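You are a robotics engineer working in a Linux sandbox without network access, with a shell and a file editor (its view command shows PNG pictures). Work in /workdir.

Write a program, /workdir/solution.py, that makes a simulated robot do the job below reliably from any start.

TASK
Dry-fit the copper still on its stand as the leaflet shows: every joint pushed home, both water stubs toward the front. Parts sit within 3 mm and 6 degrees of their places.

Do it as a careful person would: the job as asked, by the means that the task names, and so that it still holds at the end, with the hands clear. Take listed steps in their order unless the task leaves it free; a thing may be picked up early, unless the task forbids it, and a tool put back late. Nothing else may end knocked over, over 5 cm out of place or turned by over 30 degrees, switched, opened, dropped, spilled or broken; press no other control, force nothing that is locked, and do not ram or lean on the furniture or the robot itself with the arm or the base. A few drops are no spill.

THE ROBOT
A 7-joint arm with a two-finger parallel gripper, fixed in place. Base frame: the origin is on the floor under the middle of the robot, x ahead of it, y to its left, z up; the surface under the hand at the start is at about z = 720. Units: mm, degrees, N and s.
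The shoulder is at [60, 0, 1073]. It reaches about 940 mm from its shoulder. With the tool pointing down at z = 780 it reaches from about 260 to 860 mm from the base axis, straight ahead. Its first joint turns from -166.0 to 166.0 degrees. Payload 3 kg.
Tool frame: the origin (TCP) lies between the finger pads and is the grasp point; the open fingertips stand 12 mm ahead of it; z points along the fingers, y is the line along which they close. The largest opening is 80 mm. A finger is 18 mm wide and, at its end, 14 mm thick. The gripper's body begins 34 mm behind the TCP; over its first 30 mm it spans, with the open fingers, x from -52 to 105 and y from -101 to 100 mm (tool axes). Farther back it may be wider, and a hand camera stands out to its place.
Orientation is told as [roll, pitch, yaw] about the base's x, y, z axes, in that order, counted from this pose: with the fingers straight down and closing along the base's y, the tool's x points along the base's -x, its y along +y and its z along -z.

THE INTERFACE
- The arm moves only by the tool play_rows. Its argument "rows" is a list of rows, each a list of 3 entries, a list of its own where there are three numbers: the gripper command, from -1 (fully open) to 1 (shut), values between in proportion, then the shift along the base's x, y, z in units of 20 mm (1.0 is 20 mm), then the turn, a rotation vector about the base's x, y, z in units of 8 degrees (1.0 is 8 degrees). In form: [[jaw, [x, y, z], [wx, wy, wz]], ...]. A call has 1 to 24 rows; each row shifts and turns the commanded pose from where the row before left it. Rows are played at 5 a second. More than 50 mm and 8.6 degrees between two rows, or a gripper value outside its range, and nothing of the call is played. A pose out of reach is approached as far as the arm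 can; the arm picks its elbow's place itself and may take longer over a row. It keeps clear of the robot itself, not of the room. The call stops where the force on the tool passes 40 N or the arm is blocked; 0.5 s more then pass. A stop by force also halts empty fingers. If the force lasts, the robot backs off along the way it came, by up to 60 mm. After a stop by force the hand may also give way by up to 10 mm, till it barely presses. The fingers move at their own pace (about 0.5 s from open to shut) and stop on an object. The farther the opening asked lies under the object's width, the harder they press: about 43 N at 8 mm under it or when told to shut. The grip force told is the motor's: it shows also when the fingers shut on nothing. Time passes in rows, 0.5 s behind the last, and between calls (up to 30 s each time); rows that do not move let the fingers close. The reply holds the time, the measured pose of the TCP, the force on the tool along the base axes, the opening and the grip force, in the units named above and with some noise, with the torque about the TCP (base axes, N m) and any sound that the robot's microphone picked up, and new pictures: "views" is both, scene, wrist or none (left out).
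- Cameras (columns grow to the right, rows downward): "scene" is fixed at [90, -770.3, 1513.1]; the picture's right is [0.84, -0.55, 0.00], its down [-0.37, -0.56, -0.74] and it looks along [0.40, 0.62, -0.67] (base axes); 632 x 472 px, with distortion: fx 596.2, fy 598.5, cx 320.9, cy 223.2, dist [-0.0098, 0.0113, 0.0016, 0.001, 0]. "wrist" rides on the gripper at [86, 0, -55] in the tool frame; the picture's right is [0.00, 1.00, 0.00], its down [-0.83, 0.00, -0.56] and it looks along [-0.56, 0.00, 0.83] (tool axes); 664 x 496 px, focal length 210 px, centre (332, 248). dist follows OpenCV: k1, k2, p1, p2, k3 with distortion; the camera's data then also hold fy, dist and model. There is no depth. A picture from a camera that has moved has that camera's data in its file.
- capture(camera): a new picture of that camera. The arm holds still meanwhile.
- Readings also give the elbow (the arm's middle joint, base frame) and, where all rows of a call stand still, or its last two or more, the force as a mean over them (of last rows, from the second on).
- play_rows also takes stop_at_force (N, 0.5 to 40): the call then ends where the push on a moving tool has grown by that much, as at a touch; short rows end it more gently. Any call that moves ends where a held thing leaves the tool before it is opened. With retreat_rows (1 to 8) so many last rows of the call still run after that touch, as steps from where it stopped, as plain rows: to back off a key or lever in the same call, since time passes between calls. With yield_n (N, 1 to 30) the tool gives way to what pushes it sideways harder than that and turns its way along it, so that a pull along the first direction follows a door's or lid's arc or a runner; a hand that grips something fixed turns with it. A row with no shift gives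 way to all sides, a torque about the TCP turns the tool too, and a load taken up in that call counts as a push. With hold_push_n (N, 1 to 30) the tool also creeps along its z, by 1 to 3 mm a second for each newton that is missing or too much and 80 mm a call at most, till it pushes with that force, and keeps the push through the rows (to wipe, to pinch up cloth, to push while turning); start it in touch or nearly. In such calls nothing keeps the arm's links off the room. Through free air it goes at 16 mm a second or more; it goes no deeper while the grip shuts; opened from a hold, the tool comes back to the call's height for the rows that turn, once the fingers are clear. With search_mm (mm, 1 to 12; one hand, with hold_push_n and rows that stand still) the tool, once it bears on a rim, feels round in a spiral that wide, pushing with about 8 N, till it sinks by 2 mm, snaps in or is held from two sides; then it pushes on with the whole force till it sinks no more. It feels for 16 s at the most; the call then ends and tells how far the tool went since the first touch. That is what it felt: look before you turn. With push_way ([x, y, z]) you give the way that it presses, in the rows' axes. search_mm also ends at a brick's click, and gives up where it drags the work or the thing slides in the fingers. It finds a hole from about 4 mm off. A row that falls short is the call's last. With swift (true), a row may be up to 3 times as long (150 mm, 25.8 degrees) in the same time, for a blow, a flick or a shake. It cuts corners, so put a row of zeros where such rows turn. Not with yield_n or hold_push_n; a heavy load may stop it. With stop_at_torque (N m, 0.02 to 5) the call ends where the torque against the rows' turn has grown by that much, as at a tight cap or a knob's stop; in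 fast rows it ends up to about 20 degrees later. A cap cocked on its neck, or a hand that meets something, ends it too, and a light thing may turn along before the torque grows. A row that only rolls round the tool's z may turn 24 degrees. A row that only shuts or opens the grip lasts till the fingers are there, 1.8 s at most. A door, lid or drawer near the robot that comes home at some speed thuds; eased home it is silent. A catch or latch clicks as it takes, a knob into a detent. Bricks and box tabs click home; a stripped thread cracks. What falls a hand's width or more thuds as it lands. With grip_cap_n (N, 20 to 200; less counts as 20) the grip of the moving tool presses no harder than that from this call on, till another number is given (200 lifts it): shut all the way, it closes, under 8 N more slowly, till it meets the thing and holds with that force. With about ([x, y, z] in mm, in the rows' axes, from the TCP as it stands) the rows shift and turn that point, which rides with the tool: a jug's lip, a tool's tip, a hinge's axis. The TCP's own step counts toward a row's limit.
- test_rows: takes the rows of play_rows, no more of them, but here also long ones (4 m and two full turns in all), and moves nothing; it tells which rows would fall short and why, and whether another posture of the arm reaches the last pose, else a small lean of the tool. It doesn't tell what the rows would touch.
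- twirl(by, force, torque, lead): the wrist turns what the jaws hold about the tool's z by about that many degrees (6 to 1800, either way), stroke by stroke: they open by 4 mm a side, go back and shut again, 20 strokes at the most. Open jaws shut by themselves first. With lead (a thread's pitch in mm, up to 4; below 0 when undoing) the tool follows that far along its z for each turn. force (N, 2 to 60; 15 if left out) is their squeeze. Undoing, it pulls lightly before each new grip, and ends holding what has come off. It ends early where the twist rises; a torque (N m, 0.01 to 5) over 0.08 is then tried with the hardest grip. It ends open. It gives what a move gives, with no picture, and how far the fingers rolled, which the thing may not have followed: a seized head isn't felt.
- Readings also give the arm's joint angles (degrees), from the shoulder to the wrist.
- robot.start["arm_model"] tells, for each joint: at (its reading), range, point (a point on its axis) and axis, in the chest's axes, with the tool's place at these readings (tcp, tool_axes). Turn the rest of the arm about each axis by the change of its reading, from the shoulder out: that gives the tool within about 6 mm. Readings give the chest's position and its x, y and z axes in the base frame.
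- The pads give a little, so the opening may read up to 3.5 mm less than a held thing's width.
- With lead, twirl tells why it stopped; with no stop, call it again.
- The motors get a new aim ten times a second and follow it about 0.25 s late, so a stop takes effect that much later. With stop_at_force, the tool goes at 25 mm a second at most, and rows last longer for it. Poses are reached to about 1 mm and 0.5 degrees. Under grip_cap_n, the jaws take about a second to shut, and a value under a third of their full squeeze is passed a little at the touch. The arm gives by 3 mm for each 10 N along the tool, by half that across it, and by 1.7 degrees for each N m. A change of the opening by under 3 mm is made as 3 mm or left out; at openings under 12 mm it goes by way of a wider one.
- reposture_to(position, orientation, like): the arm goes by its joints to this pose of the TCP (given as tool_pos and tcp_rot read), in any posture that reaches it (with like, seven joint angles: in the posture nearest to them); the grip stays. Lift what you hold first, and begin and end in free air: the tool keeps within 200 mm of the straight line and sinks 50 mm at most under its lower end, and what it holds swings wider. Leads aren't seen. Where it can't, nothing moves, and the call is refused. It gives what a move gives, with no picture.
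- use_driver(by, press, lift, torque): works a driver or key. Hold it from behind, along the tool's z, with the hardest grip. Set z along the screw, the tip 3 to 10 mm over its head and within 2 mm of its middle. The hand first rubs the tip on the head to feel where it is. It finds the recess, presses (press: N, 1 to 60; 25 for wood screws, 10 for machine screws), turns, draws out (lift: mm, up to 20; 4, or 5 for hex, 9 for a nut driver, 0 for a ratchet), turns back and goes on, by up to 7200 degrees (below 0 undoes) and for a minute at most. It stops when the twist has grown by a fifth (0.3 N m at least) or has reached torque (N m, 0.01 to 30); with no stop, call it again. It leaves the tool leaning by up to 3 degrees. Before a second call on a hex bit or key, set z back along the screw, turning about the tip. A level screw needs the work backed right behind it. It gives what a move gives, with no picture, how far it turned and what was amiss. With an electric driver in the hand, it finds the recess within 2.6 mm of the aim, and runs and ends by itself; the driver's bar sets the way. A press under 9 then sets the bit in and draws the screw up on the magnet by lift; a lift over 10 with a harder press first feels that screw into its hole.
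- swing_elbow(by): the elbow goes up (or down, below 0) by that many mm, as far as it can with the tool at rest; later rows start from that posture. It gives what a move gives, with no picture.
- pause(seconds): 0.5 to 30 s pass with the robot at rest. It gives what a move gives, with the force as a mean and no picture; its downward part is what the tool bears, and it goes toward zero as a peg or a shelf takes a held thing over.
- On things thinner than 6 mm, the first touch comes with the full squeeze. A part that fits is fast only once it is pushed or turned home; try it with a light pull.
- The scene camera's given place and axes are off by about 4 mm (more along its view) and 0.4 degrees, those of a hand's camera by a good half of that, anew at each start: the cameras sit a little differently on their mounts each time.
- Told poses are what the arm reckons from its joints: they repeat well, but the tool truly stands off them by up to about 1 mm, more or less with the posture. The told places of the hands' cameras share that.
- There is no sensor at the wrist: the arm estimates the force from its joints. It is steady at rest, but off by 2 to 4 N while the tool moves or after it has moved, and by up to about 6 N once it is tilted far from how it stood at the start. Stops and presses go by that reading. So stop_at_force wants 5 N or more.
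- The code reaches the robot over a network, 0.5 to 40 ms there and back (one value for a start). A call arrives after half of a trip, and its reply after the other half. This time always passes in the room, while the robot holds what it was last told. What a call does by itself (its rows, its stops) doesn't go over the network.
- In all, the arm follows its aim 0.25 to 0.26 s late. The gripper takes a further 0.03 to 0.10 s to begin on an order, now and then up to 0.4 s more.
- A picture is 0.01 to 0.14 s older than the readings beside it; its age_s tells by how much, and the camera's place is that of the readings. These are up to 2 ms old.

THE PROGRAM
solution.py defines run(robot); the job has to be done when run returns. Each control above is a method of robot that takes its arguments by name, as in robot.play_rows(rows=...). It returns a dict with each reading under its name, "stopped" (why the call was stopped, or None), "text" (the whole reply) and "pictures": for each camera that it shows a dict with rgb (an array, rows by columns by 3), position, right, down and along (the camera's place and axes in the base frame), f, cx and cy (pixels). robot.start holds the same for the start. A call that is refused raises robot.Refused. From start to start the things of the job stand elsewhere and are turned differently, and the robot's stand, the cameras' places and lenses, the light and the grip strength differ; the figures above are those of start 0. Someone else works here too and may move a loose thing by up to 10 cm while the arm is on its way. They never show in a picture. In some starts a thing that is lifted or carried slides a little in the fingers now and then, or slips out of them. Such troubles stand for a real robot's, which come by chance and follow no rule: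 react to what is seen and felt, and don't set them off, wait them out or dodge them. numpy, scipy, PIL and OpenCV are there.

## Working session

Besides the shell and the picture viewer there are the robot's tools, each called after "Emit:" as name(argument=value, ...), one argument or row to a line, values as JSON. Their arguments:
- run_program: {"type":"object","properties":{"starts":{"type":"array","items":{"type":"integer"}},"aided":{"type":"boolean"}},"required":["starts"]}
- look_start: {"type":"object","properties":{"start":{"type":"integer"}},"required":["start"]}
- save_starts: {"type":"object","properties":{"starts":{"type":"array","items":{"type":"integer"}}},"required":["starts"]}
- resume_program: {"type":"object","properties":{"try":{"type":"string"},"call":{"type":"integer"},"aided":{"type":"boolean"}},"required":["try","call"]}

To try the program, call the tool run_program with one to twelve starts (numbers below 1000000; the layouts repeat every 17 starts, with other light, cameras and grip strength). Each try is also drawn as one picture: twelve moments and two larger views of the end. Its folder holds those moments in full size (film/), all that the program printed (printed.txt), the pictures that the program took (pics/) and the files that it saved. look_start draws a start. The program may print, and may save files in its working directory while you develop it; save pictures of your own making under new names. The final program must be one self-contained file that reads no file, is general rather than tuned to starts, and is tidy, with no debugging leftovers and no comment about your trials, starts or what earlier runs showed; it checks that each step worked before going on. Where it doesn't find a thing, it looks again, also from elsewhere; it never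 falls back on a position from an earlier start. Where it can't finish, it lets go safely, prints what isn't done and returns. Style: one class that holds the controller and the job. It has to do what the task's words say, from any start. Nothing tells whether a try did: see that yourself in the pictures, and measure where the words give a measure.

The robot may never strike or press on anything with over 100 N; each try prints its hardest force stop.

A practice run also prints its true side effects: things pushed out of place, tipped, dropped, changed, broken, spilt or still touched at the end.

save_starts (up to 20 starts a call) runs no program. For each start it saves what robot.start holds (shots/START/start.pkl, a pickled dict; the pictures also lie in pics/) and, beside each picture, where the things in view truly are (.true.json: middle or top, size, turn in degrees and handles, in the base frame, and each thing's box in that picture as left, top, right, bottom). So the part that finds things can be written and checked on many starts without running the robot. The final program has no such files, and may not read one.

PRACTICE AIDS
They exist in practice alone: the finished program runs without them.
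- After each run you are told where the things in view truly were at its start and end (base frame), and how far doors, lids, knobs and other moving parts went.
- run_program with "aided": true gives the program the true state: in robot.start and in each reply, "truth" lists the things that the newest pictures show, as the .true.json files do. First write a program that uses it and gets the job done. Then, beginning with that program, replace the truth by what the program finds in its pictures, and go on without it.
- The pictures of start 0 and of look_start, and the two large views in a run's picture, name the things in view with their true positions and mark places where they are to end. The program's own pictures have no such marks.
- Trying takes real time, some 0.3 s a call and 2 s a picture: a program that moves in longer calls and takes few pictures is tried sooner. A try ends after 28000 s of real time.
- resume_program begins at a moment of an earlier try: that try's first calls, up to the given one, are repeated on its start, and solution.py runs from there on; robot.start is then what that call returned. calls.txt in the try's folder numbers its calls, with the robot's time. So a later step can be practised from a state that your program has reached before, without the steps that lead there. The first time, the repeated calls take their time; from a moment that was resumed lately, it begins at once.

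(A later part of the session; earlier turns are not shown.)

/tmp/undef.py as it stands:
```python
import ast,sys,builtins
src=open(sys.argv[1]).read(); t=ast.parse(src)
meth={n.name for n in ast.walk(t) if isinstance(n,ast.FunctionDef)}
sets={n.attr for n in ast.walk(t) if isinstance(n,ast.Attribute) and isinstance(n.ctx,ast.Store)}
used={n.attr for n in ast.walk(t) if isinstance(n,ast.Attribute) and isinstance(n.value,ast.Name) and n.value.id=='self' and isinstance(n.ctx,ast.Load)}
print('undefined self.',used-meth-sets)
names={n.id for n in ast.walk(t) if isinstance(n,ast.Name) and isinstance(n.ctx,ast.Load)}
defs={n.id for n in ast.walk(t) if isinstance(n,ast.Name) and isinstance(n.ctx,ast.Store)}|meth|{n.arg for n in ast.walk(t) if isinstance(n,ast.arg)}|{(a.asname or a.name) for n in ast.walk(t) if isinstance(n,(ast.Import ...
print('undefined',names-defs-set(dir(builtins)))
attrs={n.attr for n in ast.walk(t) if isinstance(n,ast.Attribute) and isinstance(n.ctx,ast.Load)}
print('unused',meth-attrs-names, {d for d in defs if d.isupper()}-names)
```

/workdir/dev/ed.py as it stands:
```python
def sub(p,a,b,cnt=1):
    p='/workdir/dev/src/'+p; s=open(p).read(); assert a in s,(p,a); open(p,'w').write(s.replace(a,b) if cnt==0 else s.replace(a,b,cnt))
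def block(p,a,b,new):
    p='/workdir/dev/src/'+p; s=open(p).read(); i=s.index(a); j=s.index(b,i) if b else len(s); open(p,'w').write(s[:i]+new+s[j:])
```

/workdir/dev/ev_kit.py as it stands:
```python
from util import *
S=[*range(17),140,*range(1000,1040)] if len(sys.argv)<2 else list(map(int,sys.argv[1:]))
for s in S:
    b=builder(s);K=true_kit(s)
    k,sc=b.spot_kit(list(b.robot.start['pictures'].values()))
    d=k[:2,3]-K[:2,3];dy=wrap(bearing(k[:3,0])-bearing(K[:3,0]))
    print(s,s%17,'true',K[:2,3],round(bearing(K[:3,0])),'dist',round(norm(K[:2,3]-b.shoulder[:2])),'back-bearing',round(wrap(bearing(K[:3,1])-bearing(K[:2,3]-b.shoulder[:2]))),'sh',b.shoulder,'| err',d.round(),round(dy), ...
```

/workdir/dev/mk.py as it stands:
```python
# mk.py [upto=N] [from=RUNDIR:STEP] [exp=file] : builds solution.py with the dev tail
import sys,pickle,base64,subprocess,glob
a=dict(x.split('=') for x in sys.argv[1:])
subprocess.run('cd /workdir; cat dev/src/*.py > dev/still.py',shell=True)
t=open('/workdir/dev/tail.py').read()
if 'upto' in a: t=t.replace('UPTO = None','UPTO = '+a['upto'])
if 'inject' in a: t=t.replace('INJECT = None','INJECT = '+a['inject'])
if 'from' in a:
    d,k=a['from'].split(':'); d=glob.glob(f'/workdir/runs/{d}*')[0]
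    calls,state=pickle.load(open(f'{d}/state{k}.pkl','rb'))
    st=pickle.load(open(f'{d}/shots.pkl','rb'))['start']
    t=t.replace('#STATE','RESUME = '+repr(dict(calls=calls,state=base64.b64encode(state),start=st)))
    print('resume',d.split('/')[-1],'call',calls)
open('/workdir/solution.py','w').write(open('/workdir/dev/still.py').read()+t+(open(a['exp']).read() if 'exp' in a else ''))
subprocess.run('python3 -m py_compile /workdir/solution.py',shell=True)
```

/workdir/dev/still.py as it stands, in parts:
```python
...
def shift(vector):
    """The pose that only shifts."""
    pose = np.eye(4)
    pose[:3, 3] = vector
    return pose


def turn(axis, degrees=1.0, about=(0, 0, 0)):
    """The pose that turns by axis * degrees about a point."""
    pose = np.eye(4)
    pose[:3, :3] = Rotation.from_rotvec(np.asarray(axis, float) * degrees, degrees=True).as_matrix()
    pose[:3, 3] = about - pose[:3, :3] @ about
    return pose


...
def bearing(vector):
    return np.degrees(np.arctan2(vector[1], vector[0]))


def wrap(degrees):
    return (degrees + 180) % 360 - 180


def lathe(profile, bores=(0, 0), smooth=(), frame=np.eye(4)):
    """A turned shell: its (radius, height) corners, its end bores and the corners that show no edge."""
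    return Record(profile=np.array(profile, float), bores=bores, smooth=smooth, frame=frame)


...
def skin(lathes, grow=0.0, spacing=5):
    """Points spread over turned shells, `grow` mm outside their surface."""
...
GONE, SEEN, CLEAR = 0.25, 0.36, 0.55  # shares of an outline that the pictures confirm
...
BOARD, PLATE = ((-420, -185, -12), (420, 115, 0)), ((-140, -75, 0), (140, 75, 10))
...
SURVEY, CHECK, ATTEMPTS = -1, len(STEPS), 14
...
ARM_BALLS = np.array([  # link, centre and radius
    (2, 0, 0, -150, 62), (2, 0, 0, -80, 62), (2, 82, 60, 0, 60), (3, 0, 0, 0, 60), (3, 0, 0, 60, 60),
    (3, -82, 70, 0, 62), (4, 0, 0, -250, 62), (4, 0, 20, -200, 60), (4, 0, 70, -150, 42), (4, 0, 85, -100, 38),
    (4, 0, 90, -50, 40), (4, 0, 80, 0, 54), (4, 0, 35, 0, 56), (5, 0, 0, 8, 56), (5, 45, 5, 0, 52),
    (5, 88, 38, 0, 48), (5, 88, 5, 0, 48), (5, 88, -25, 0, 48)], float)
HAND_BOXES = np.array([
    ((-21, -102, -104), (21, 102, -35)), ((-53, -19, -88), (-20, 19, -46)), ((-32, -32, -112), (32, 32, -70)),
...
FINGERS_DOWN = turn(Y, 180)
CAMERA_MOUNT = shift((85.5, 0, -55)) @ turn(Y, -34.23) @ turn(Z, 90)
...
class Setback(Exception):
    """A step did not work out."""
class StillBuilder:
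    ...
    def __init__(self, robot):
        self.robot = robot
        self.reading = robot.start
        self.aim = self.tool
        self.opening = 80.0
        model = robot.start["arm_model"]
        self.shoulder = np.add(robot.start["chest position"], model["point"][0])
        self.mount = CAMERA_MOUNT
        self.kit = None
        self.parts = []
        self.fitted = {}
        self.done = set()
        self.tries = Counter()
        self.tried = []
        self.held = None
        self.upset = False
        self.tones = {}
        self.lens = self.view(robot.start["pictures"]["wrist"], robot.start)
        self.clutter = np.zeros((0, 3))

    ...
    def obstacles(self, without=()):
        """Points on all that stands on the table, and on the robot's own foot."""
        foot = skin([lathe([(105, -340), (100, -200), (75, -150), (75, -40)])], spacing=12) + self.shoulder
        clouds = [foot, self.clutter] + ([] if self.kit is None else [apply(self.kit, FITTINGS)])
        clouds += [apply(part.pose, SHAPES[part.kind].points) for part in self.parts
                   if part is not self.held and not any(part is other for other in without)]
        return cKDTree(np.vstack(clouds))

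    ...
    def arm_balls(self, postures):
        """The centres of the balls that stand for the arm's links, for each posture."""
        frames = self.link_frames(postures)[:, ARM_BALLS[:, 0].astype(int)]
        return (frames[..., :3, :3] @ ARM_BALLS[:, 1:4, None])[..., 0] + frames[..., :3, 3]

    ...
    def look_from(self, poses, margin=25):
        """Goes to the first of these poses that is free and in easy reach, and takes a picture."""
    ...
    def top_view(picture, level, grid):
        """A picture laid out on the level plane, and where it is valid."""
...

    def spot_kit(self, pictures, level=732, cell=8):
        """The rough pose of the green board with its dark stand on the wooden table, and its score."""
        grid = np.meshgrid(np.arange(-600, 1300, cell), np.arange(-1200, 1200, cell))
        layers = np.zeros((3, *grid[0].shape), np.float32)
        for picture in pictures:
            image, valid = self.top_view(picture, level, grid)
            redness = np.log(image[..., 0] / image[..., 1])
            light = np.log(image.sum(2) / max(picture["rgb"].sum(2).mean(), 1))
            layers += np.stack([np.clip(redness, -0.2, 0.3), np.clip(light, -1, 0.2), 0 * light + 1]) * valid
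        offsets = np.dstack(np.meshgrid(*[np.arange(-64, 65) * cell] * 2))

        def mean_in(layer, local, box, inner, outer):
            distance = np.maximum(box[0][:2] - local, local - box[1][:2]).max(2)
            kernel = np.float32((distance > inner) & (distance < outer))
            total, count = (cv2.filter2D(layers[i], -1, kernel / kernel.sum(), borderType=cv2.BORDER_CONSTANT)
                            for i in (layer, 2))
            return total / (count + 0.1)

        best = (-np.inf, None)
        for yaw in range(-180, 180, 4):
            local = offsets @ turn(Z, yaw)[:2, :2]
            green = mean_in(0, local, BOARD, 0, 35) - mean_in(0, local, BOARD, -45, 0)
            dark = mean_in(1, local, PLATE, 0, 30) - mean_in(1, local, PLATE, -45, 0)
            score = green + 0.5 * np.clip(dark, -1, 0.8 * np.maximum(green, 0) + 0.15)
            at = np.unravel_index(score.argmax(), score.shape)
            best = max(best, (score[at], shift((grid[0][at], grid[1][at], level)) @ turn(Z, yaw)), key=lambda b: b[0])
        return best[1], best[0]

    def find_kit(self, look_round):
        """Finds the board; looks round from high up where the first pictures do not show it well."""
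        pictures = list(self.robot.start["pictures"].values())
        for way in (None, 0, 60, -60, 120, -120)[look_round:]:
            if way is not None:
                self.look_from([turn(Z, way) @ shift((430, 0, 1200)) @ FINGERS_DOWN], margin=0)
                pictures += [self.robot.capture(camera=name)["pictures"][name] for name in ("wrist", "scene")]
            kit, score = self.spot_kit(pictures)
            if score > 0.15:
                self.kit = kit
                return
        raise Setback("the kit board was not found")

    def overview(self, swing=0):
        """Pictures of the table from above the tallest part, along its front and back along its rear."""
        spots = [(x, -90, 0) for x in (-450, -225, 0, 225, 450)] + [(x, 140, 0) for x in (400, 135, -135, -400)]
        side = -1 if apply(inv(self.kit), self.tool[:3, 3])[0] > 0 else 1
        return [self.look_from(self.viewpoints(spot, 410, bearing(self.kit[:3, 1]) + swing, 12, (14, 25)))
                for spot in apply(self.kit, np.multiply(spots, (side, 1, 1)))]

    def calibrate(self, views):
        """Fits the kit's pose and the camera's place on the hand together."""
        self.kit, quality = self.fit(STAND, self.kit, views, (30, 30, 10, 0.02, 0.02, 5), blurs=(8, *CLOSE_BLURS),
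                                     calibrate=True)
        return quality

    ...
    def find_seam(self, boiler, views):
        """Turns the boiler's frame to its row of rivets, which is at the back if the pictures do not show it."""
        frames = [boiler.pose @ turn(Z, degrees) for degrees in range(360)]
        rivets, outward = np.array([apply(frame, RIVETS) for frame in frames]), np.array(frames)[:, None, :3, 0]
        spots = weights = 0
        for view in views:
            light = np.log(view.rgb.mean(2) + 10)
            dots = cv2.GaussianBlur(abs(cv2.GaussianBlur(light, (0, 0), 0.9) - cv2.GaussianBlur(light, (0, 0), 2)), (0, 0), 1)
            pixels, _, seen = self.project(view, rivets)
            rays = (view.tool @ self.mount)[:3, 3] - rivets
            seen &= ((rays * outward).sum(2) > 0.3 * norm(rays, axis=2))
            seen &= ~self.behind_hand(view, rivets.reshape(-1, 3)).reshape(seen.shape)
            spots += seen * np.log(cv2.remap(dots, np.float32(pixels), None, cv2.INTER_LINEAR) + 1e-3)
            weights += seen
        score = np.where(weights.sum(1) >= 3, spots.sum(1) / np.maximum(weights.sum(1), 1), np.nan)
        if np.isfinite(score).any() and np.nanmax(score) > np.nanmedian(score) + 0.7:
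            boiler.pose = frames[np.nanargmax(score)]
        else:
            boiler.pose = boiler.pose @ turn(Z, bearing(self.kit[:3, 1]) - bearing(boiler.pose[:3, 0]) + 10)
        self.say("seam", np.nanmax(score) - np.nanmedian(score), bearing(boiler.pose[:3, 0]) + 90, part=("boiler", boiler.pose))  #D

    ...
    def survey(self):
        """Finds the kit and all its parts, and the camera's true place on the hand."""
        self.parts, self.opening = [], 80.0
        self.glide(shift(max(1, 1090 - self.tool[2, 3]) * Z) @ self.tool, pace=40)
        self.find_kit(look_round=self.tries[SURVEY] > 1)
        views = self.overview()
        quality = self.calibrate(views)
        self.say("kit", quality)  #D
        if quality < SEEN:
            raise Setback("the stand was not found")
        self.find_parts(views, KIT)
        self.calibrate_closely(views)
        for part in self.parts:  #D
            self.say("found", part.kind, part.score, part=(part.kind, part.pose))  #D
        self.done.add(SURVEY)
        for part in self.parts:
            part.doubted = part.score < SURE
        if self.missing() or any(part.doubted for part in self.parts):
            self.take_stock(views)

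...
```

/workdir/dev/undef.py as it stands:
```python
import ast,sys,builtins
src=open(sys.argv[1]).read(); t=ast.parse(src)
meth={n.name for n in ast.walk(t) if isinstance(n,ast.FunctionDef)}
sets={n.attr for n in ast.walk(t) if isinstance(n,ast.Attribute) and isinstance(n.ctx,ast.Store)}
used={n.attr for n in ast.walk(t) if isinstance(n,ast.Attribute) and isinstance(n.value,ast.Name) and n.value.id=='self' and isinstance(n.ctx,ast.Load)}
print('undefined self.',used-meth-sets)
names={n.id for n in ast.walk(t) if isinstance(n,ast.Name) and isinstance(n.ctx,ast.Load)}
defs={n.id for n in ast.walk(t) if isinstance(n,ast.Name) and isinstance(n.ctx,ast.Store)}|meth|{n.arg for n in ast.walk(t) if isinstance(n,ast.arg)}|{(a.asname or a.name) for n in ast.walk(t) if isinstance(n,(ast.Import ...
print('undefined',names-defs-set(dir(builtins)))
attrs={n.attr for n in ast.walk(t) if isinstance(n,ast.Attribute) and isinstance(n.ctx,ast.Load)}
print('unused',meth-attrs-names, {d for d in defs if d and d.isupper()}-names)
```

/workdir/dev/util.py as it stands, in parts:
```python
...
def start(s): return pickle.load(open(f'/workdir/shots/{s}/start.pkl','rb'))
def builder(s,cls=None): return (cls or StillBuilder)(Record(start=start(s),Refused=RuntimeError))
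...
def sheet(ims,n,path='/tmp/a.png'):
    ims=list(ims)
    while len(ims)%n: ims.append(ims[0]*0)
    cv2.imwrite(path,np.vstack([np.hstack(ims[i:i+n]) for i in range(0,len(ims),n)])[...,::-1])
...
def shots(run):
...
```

```bash
cd /workdir && cat > /tmp/e.py <<'E'
import sys; sys.path.insert(0,'/workdir/dev')
from ed import *
block('30_kit.py','    def spot_kit','    def overview','''    def spot_kit(self, pictures, level=732, cell=8):
        """The rough pose of the green board with its dark stand, within reach and facing the robot, and its score."""
        grid = np.meshgrid(np.arange(-900, 1300, cell), np.arange(-1200, 1200, cell))
        layers = np.zeros((3, *grid[0].shape), np.float32)
        for picture in pictures:
            image, valid = self.top_view(picture, level, grid)
            redness = np.log(image[..., 0] / image[..., 1])
            light = np.log(image.sum(2) / max(picture["rgb"].sum(2).mean(), 1))
            layers += np.stack([np.clip(redness, -0.2, 0.3), np.clip(light, -1, 0.2), 0 * light + 1]) * valid
        offsets = np.dstack(np.meshgrid(*[np.arange(-64, 65) * cell] * 2))

        def mean_in(layer, local, box, inner, outer):
            distance = np.maximum(box[0][:2] - local, local - box[1][:2]).max(2)
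            kernel = np.float32((distance > inner) & (distance < outer))
            total, count = (cv2.filter2D(layers[i], -1, kernel / kernel.sum(), borderType=cv2.BORDER_CONSTANT)
                            for i in (layer, 2))
            return total / (count + 0.1)

        rays = np.array(grid) - self.shoulder[:2, None, None]
        possible = abs(norm(rays, axis=0) - 530) < 280
        for place in self.false_leads:
            possible &= np.hypot(grid[0] - place[0], grid[1] - place[1]) > 60
        best = (-np.inf, None)
        for yaw in range(-180, 180, 4):
            local = offsets @ turn(Z, yaw)[:2, :2]
            green = mean_in(0, local, BOARD, 0, 35) - mean_in(0, local, BOARD, -45, 0)
            dark = mean_in(1, local, PLATE, 0, 30) - mean_in(1, local, PLATE, -45, 0)
            score = green + 0.5 * np.clip(dark, -1, 0.8 * np.maximum(green, 0) + 0.15)
            score[~possible | (abs(wrap(yaw + 90 - bearing(rays))) > 75)] = -np.inf
            at = np.unravel_index(score.argmax(), score.shape)
            best = max(best, (score[at], shift((grid[0][at], grid[1][at], level)) @ turn(Z, yaw)), key=lambda b: b[0])
        return best[1], best[0]

    def find_kit(self, look_round):
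        """Finds the board; looks round from high up where the first pictures do not show it well."""
        pictures = list(self.robot.start["pictures"].values())
        for way in (None, 0, 60, -60, 120, -120)[look_round:]:
            if way is not None:
                self.look_from([turn(Z, way) @ shift((430, 0, 1200)) @ FINGERS_DOWN], margin=0)
                pictures += [self.robot.capture(camera=name)["pictures"][name] for name in ("wrist", "scene")]
            kit, score = self.spot_kit(pictures)
            if score > 0.15:
                self.kit = kit
                return
        raise Setback("the kit board was not found")

''')
sub('00_head.py','''        self.kit = None
''','''        self.kit = None
        self.false_leads = []
''')
sub('60_job.py','''        if quality < SEEN:
            raise Setback("the stand was not found")''','''        if quality < SEEN:
            self.mount = CAMERA_MOUNT
            self.false_leads += [guess] * (self.tries[SURVEY] % 3 == 2)
            raise Setback("the stand was not found")''')
sub('60_job.py','''        views = self.overview()
        quality = self.calibrate(views)''','''        guess, views = self.kit[:3, 3], self.overview()
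        quality = self.calibrate(views)''')
E
python3 /tmp/e.py; cat dev/src/*.py > dev/still.py; cd dev; time python3 ev_kit.py 140 1036 0 9 1021 1022
```

```text
140 4 true [385.37 463.56] -45 dist 566 back-bearing -10 sh [  59.8    0.1 1073.1] | err [11.  8.] 1 0.23 
1036 16 true [385.37 392.56] -45 dist 510 back-bearing -5 sh [  60.2    0.1 1073.1] | err [19.  7.] 1 0.23 
0 0 true [500. -95.] -90 dist 450 back-bearing 12 sh [  60.1    0.  1072.9] | err [ 0. -1.] 2 0.24 
9 9 true [350.37 498.56] -45 dist 577 back-bearing -15 sh [  59.9    0.1 1073. ] | err [6. 5.] -3 0.24 
1021 1 true [420.37 427.56] -45 dist 559 back-bearing -5 sh [  60.     0.1 1073.1] | err [ -0. -12.] 1 0.23 
1022 2 true [456.37 463.56] -45 dist 610 back-bearing -4 sh [  59.9    0.  1073.2] | err [-4. -8.] 1 0.23 
real	0m16.217s
user	0m16.354s
sys	0m0.048s
```

View /workdir/start0/pics/000_scene.png

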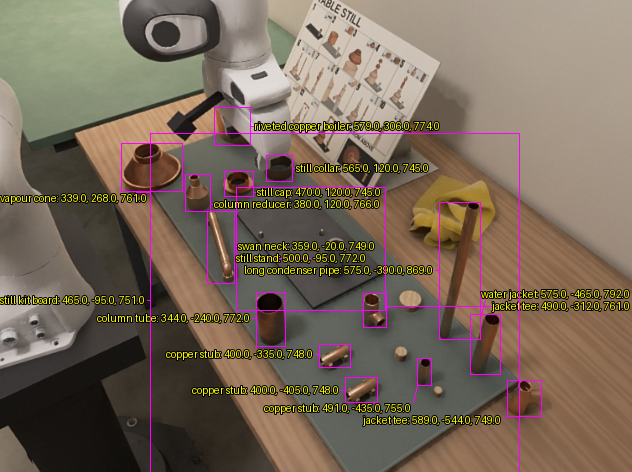

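```bash
cd /workdir && cat > /tmp/e.py <<'E'
import sys; sys.path.insert(0,'/workdir/dev')
from ed import *
sub('00_head.py','''        self.false_leads = []
''','''        self.false_lead = np.zeros(3)
''')
sub('30_kit.py','''        possible = abs(norm(rays, axis=0) - 530) < 280
        for place in self.false_leads:
            possible &= np.hypot(grid[0] - place[0], grid[1] - place[1]) > 60
''','''        possible = (abs(norm(rays, axis=0) - 530) < 280) & (norm(np.dstack(grid) - self.false_lead[:2], axis=2) > 60)
''')
sub('60_job.py','''            self.mount = CAMERA_MOUNT
            self.false_leads += [guess] * (self.tries[SURVEY] % 3 == 2)
''','''            self.mount, self.false_lead = CAMERA_MOUNT, guess
''')
sub('50_handle.py','np.nanmedian(score) + 0.7:','np.nanmedian(score) + 0.85:')
E
python3 /tmp/e.py; cat dev/src/*.py > dev/still.py; ls runs | tail -30; ls runs/021_start133 runs/021_start133/film; cat start0/pics/000_scene.json | head -40
```

```text
019_start107
019_start110
019_start111
019_start112
019_start113
019_start115
019_start116
019_start118
019_start119
019_start120
020_start121
020_start122
020_start123
020_start124
020_start125
020_start126
020_start127
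020_start128
020_start129
020_start130
020_start131
020_start132
021_start133
021_start134
021_start135
021_start136
021_start137
021_start138
021_start139
021_start140
runs/021_start133:
calls.txt
film
film.png
log.txt
pics
printed.txt
shots.pkl
solution.py
state0.pkl
state1.pkl

runs/021_start133/film:
00_0s.png
01_19s.png
02_58s.png
03_71s.png
04_94s.png
05_115s.png
06_148s.png
07_174s.png
08_205s.png
09_228s.png
10_267s.png
11_303s.png
{"position": [90.0, -770.3, 1513.1], "right": [0.837, -0.5472, 0.0], "down": [-0.3685, -0.5636, -0.7393], "along": [0.4046, 0.6188, -0.6733], "f": 596.2, "cx": 320.9, "cy": 223.2, "fy": 598.5, "dist": [-0.0098, 0.0113, 0.0016, 0.001, 0], "model": "radial", "age_s": 0.04}
```

```bash
cd /workdir && cat > /tmp/p.py <<'E'
import sys; sys.path.insert(0,'/workdir/dev')
from util import *
import glob
ims=[cv2.imread(f)[...,::-1] for f in sorted(glob.glob('/workdir/runs/021_start13[35]/film/0[07]*.png'))]
print([i.shape for i in ims])
sheet(ims,2)
E
python3 /tmp/p.py
```

```text
[(400, 640, 3), (400, 640, 3), (400, 640, 3), (400, 640, 3)]
```

View /tmp/a.png

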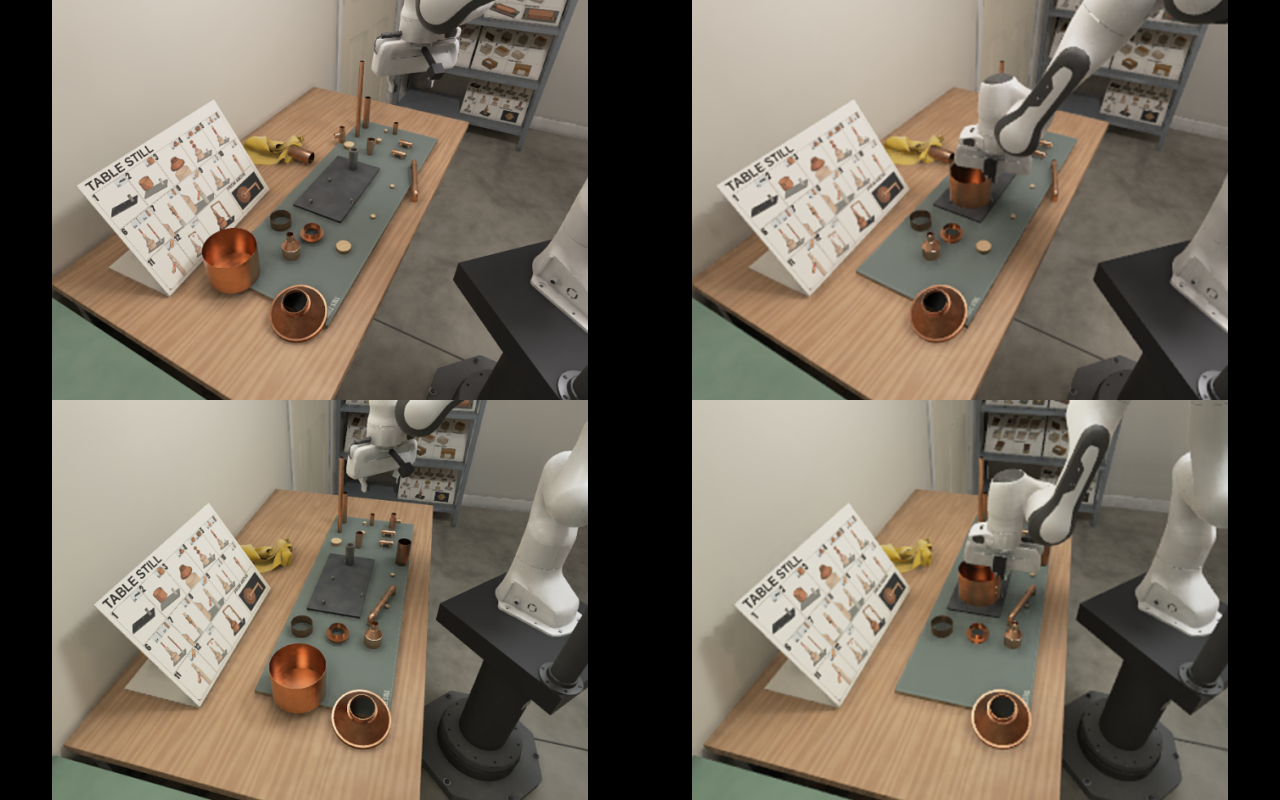

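```bash
cd /workdir && cat > /tmp/e.py <<'E'
import sys; sys.path.insert(0,'/workdir/dev')
from ed import *
sub('10_arm.py','''        """Points on all that stands on the table, and on the robot's own foot."""
        foot = skin([lathe([(105, -340), (100, -200), (75, -150), (75, -40)])], spacing=12) + self.shoulder
        clouds = [foot, self.clutter] +''','''        """Points on all that stands on the table, and on the robot's own foot and mast."""
        clouds = [FOOT_AND_MAST + self.shoulder, self.clutter] +''')
sub('00_head.py','''HAND_BOXES = np.array([''','''FOOT_AND_MAST = skin([  # from the shoulder
    lathe([(105, -340), (100, -200), (75, -150), (75, -40)]),
    lathe([(28, -340), (28, 410), (140, 430), (140, 530)], frame=shift((-215, 165, 0)))], spacing=14)
HAND_BOXES = np.array([''')
E
python3 /tmp/e.py; cat dev/src/*.py > dev/still.py; cat > /tmp/p.py <<'E'
import sys; sys.path.insert(0,'/workdir/dev')
from util import *
b=builder(0)
P=skin([lathe([(28, -340), (28, 410), (140, 430), (140, 530)], frame=shift((-215, 165, 0)))], spacing=14)+b.shoulder
T=cKDTree(P); print(len(FOOT_AND_MAST))
for d in sorted(glob.glob('/workdir/runs/02[01]_*')):
    tr=pickle.load(open(d+'/shots.pkl','rb'))['trace']
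    J=np.array([t[3]['joint angles'] for t in tr if t[3].get('joint angles')])
    c=b.arm_balls(J); g=(T.query(c)[0]-ARM_BALLS[:,4]).min(1)
    i=g.argmin(); print(d[-8:],round(g.min()),(g<30).sum(),J[i].round())
E
python3 /tmp/p.py; grep -h STRAYED runs/02[01]_*/log.txt | head -20
```

```text
3416
start121 6 3 [  5. -51.  27. 160.  41.  66.  95.]
start122 25 17 [-19. -37.  17. 151.  12.  68.  10.]
start123 18 1 [ 67.  -1.  27. 108. -22.  74. -83.]
start124 60 0 [  40.   -6.   32.  126.    4.   58. -154.]
start125 -14 18 [-10. -61.  -5. 152.  -5.  81.  -5.]
start126 45 0 [ -6. -38.  -1. 151.  -1.  67.  -7.]
start127 -55 20 [-20. -74.   1. 169.  27.  48. -24.]
start128 20 3 [ 65. -14.  20. 122.  -3.  84. -26.]
start129 -29 40 [ -4. -53.  30. 158.  32.  65. -44.]
start130 19 4 [  9. -42.  26. 159.  34.  33. -26.]
start131 -18 29 [-32. -52.  12. 167.  43.  58. -85.]
start132 38 0 [ 72. -19.  12. 136.   4.  63.  81.]
start133 8 1 [138.  34. -80. 145.  25.  15.  41.]
start134 57 0 [121.  32. -63. 143.  12.   7.  54.]
start135 45 0 [ 52. -11.  24. 128.   6.  63.  27.]
start136 64 0 [ 33. -11.  13. 130.   4.  62.  42.]
start137 39 0 [125.  32. -61. 122.  -3.  45.  99.]
start138 63 0 [ 13. -33.   0. 148.   0.  65.  13.]
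start139 33 0 [-17. -36.  16. 150.  10.  67. -10.]
start140 -5 28 [104.  38.  24.  71. -14.  61.  -7.]
[843 1208s 2082r v182] STRAYED glide [-27. -46.  14. 167.  34.  33. -39.] [-41. -49.  28. 165.  49.  40. -50.] F [ 0.  3. -1.]
[1001 1458s 2604r v214] STRAYED glide [ -45.  -64.   -3.  166.   63.   67. -103.] [ -68.  -65.   11.  165.   73.   85. -109.] F [2. 2. 1.]
[743 1078s 1681r v172] STRAYED reposture [ -34.  -53.   19.  129. -142.  -18.  -56.] [  15.  -57.   -9.  148.  -87.   23. -133.] F [ 1.  1. -6.]
[408 577s 866r v84] STRAYED reposture [-32. -56.   2. 156.  46.  69.  -9.] [-22. -56.  -4. 157.  40.  63.  -4.] F [-1. -1. -2.]
[410 581s 870r v84] STRAYED reposture [-34. -75.  10. 167.  42.  55. -36.] [-20. -74.   1. 169.  27.  48. -24.] F [-0.  0. -2.]
[730 1178s 2084r v157] STRAYED reposture [ -19.   18.  106.  152.  -28.   61. -167.] [  26.  -12.   65.  154.    4.   56. -192.] F [-0.  1. -1.]
[858 1376s 2560r v173] STRAYED reposture [  72.  -83.    2.  166. -102.   39. -164.] [ 45. -68.  42. 163.  83. -33.  54.] F [-3.  3.  1.]
[859 1377s 2562r v173] STRAYED reposture [ 50. -57.  35. 130. 100. -28.  18.] [ 45. -67.  42. 162.  84. -33.  53.] F [-2.  2.  1.]
[860 1379s 2564r v173] STRAYED reposture [ 50. -57.  35. 129. 100. -28.  18.] [ 38. -69.  51. 174.  79. -33.  71.] F [-2.  4.  1.]
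[861 1380s 2566r v173] STRAYED reposture [ 33. -80.  55. 166.  83. -20.  72.] [ 38. -69.  52. 174.  81. -33.  70.] F [-2.  3.  1.]
[862 1382s 2568r v173] STRAYED reposture [ 32. -80.  57. 166.  86. -20.  70.] [ 37. -69.  52. 174.  83. -33.  69.] F [-2.  4.  1.]
[1701 2265s 3918r v215] STRAYED reposture [-46. -56.  23. 165.  53.  67. -92.] [-32. -52.  12. 167.  43.  58. -85.] F [-1. -0.  0.]
[1710 2275s 3929r v217] STRAYED reposture [-21. -71.  24. 166.  32.  44. -14.] [-52. -90.  40. 162.  64.  69. -37.] F [-2. -1. -0.]
[1711 2277s 3932r v217] STRAYED reposture [-19. -70.  23. 166.  28.  42. -11.] [-52. -89.  39. 162.  63.  69. -36.] F [-2. -2.  0.]
[1712 2279s 3935r v217] STRAYED reposture [-19. -70.  23. 166.  28.  42. -11.] [-53. -89.  39. 162.  64.  69. -37.] F [-2. -1. -0.]
[1713 2282s 3938r v217] STRAYED reposture [-19. -70.  23. 166.  28.  42. -11.] [-52. -89.  39. 162.  64.  69. -36.] F [-1. -1.  1.]
[1714 2284s 3941r v217] STRAYED reposture [-19. -70.  23. 166.  28.  42. -11.] [-53. -89.  39. 162.  64.  69. -37.] F [-2. -1.  1.]
[1716 2287s 3943r v217] STRAYED reposture [-49. -54.  21. 145.  36.  66. -49.] [-65. -60.  30. 144.  48.  76. -58.] F [-2.  0.  1.]
[1750 2327s 3995r v227] STRAYED reposture [-46. -56.  23. 165.  53.  67. -92.] [-54. -59.  30. 164.  58.  73. -96.] F [-2.  0.  1.]
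[168 248s 365r v37] STRAYED glide [ 56.  15. -33. 148. 107. -20. -45.] [ 96.  30. -71. 158.  75.   0.  -4.] F [1. 0. 0.]
```

```bash
cd /workdir && cat > /tmp/e.py <<'E'
import sys; sys.path.insert(0,'/workdir/dev')
from ed import *
sub('00_head.py','[(28, -340), (28, 410), (140, 430), (140, 530)]','[(25, -340), (25, 440), (60, 460), (60, 530)]')
E
python3 /tmp/e.py; cat dev/src/*.py > dev/still.py; sed -i 's/(28, -340), (28, 410), (140, 430), (140, 530)/(25, -340), (25, 440), (60, 460), (60, 530)/' /tmp/p.py; python3 /tmp/p.py; cat dev/ev_route.py | head -40
```

```text
2456
start121 8 2 [  5. -51.  27. 160.  41.  66.  95.]
start122 28 11 [-19. -37.  17. 151.  12.  68.  10.]
start123 60 0 [99. 33. -8. 71.  6. 77. 66.]
start124 69 0 [ 11. -25.  20. 147. 116.  36.  58.]
start125 -11 16 [-10. -61.  -5. 152.  -5.  81.  -5.]
start126 48 0 [ -6. -38.  -1. 151.  -1.  67.  -7.]
start127 -54 17 [-20. -74.   1. 169.  27.  48. -24.]
start128 53 0 [ 90.  29.  19.  75. -21.  73.  70.]
start129 -26 29 [ -4. -53.  30. 158.  32.  65. -44.]
start130 22 3 [  9. -42.  26. 159.  34.  33. -26.]
start131 -15 25 [-32. -52.  12. 167.  43.  58. -85.]
start132 43 0 [  3. -28.  29. 141.  97.  48.  75.]
start133 11 1 [138.  34. -80. 145.  25.  15.  41.]
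start134 60 0 [121.  32. -63. 143.  12.   7.  54.]
start135 76 0 [80. 16. 17. 97. -3. 69. 51.]
start136 100 0 [ 25. -36.  -3. 150.  -2.  66.  23.]
start137 42 0 [125.  32. -61. 122.  -3.  45.  99.]
start138 78 0 [ 13. -33.   0. 148.   0.  65.  13.]
start139 36 0 [-17. -36.  16. 150.  10.  67. -10.]
start140 -2 28 [104.  38.  24.  71. -14.  61.  -7.]
import sys; sys.path.insert(0,'/workdir/dev')
from util import *
import collections
res=collections.defaultdict(list)
for run in sys.argv[1:]:
    b,at,S=shots(run)
    held=[pickle.loads(s['state'])['held'] for s in S]
    for i in range(1,len(S)-2):
        if not(held[i] and not held[i-1] and held[i+1]): continue
        at(i); k=b.held.kind
        q=b.solve(b.joints,shift(LIFTS.get(k,35)*Z)@b.tool,12)[0][0]; b.reading=dict(b.reading,**{'joint angles':q})
        goal=np.array(S[i+1]['reading']['joint angles'])
        if held[i+2] and k!='x':
            a,c=[b.pose_of(S[j]['reading']['tool_pos'],S[j]['reading']['tcp_rot']) for j in (i+1,i+2)]
            goal=b.solve(goal,between(a,c,.5),12)[0][0]
        t=time.time(); cloud=b.obstacles()
        try: legs=b.route(goal,cloud)
        except Setback: print(run,i,k,'no route'); continue
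        t=time.time()-t
        Q=np.vstack(legs); P=apply(inv(b.kit),(b.link_frames(Q)[:,7]@b.held.in_hand@np.r_[SHAPES[k].points.mean(0),1])[:,:3])
        L=norm(np.diff(P,axis=0),axis=1).sum(); g=min(b.all_gap(q,cloud) for q in Q[len(Q)//5:-len(Q)//5:2])
        res[k].append((P[:,1].min(),P[:,2].max(),L,g,t,len(legs)))
np.set_printoptions(precision=0)
for k,v in res.items():
    v=np.array(v); print(k,len(v),'ymin',np.sort(v[:,0])[[0,1,len(v)//2]],'zmax',np.sort(v[:,1])[[-1,-2,len(v)//2]],'len',np.sort(v[:,2])[[-1,len(v)//2]],'gap',np.sort(v[:,3])[[0,len(v)//2]],'t %.1f'%v[:,4].max(),'legs %.1f'%v[:,5].mean())
```

```bash
cd /workdir && cat > /tmp/p2.py <<'E'
import sys; sys.path.insert(0,'/workdir/dev')
from util import *
ims=[]
for s in (129,127,125,131):
    fs=sorted(glob.glob(f'/workdir/runs/020_start{s}/film/*.png'))
    ims.append(cv2.imread(fs[0])[...,::-1])
print([i.shape for i in ims])
sheet(ims,2)
b=builder(0)
for J in ([-4,-53,30,158,32,65,-44],[-20,-74,1,169,27,48,-24],[-10,-61,-5,152,-5,81,-5],[-32,-52,12,167,43,58,-85]):
    c=b.arm_balls(np.array([J],float))[0]-b.shoulder
    g=norm(c[:,:2]-(-215,165),axis=1)-25-ARM_BALLS[:,4]; i=g.argmin(); print(J,i,c[i],g[i])
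E
python3 /tmp/p2.py
```

```text
[(400, 640, 3), (400, 640, 3), (400, 640, 3), (400, 640, 3)]
[-4, -53, 30, 158, 32, 65, -44] 2 [-220.65  108.62  222.93] -28.335595807633368
[-20, -74, 1, 169, 27, 48, -24] 2 [-243.47  153.98  164.91] -54.47350119736635
[-10, -61, -5, 152, -5, 81, -5] 2 [-221.54   92.5   229.22] -12.206229438145073
[-32, -52, 12, 167, 43, 58, -85] 3 [-159.95  120.17  258.14] -14.009367934257597
```

View /tmp/a.png

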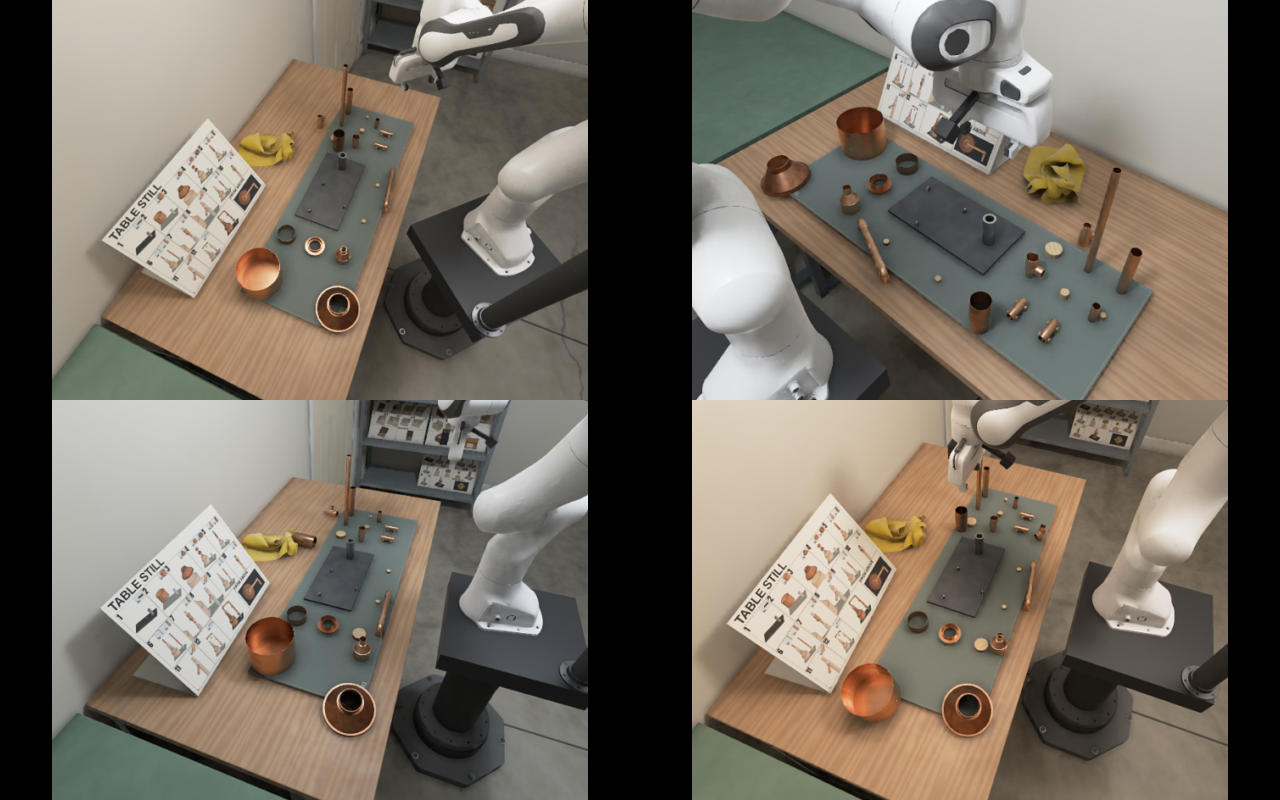

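```bash
cd /workdir && python3 dev/mk.py && python3 dev/undef.py dev/still.py; rm -rf dev/src_022; cp -r dev/src dev/src_022
```

```text
undefined self. set()
undefined set()
unused {'run', '__init__'} set()
```

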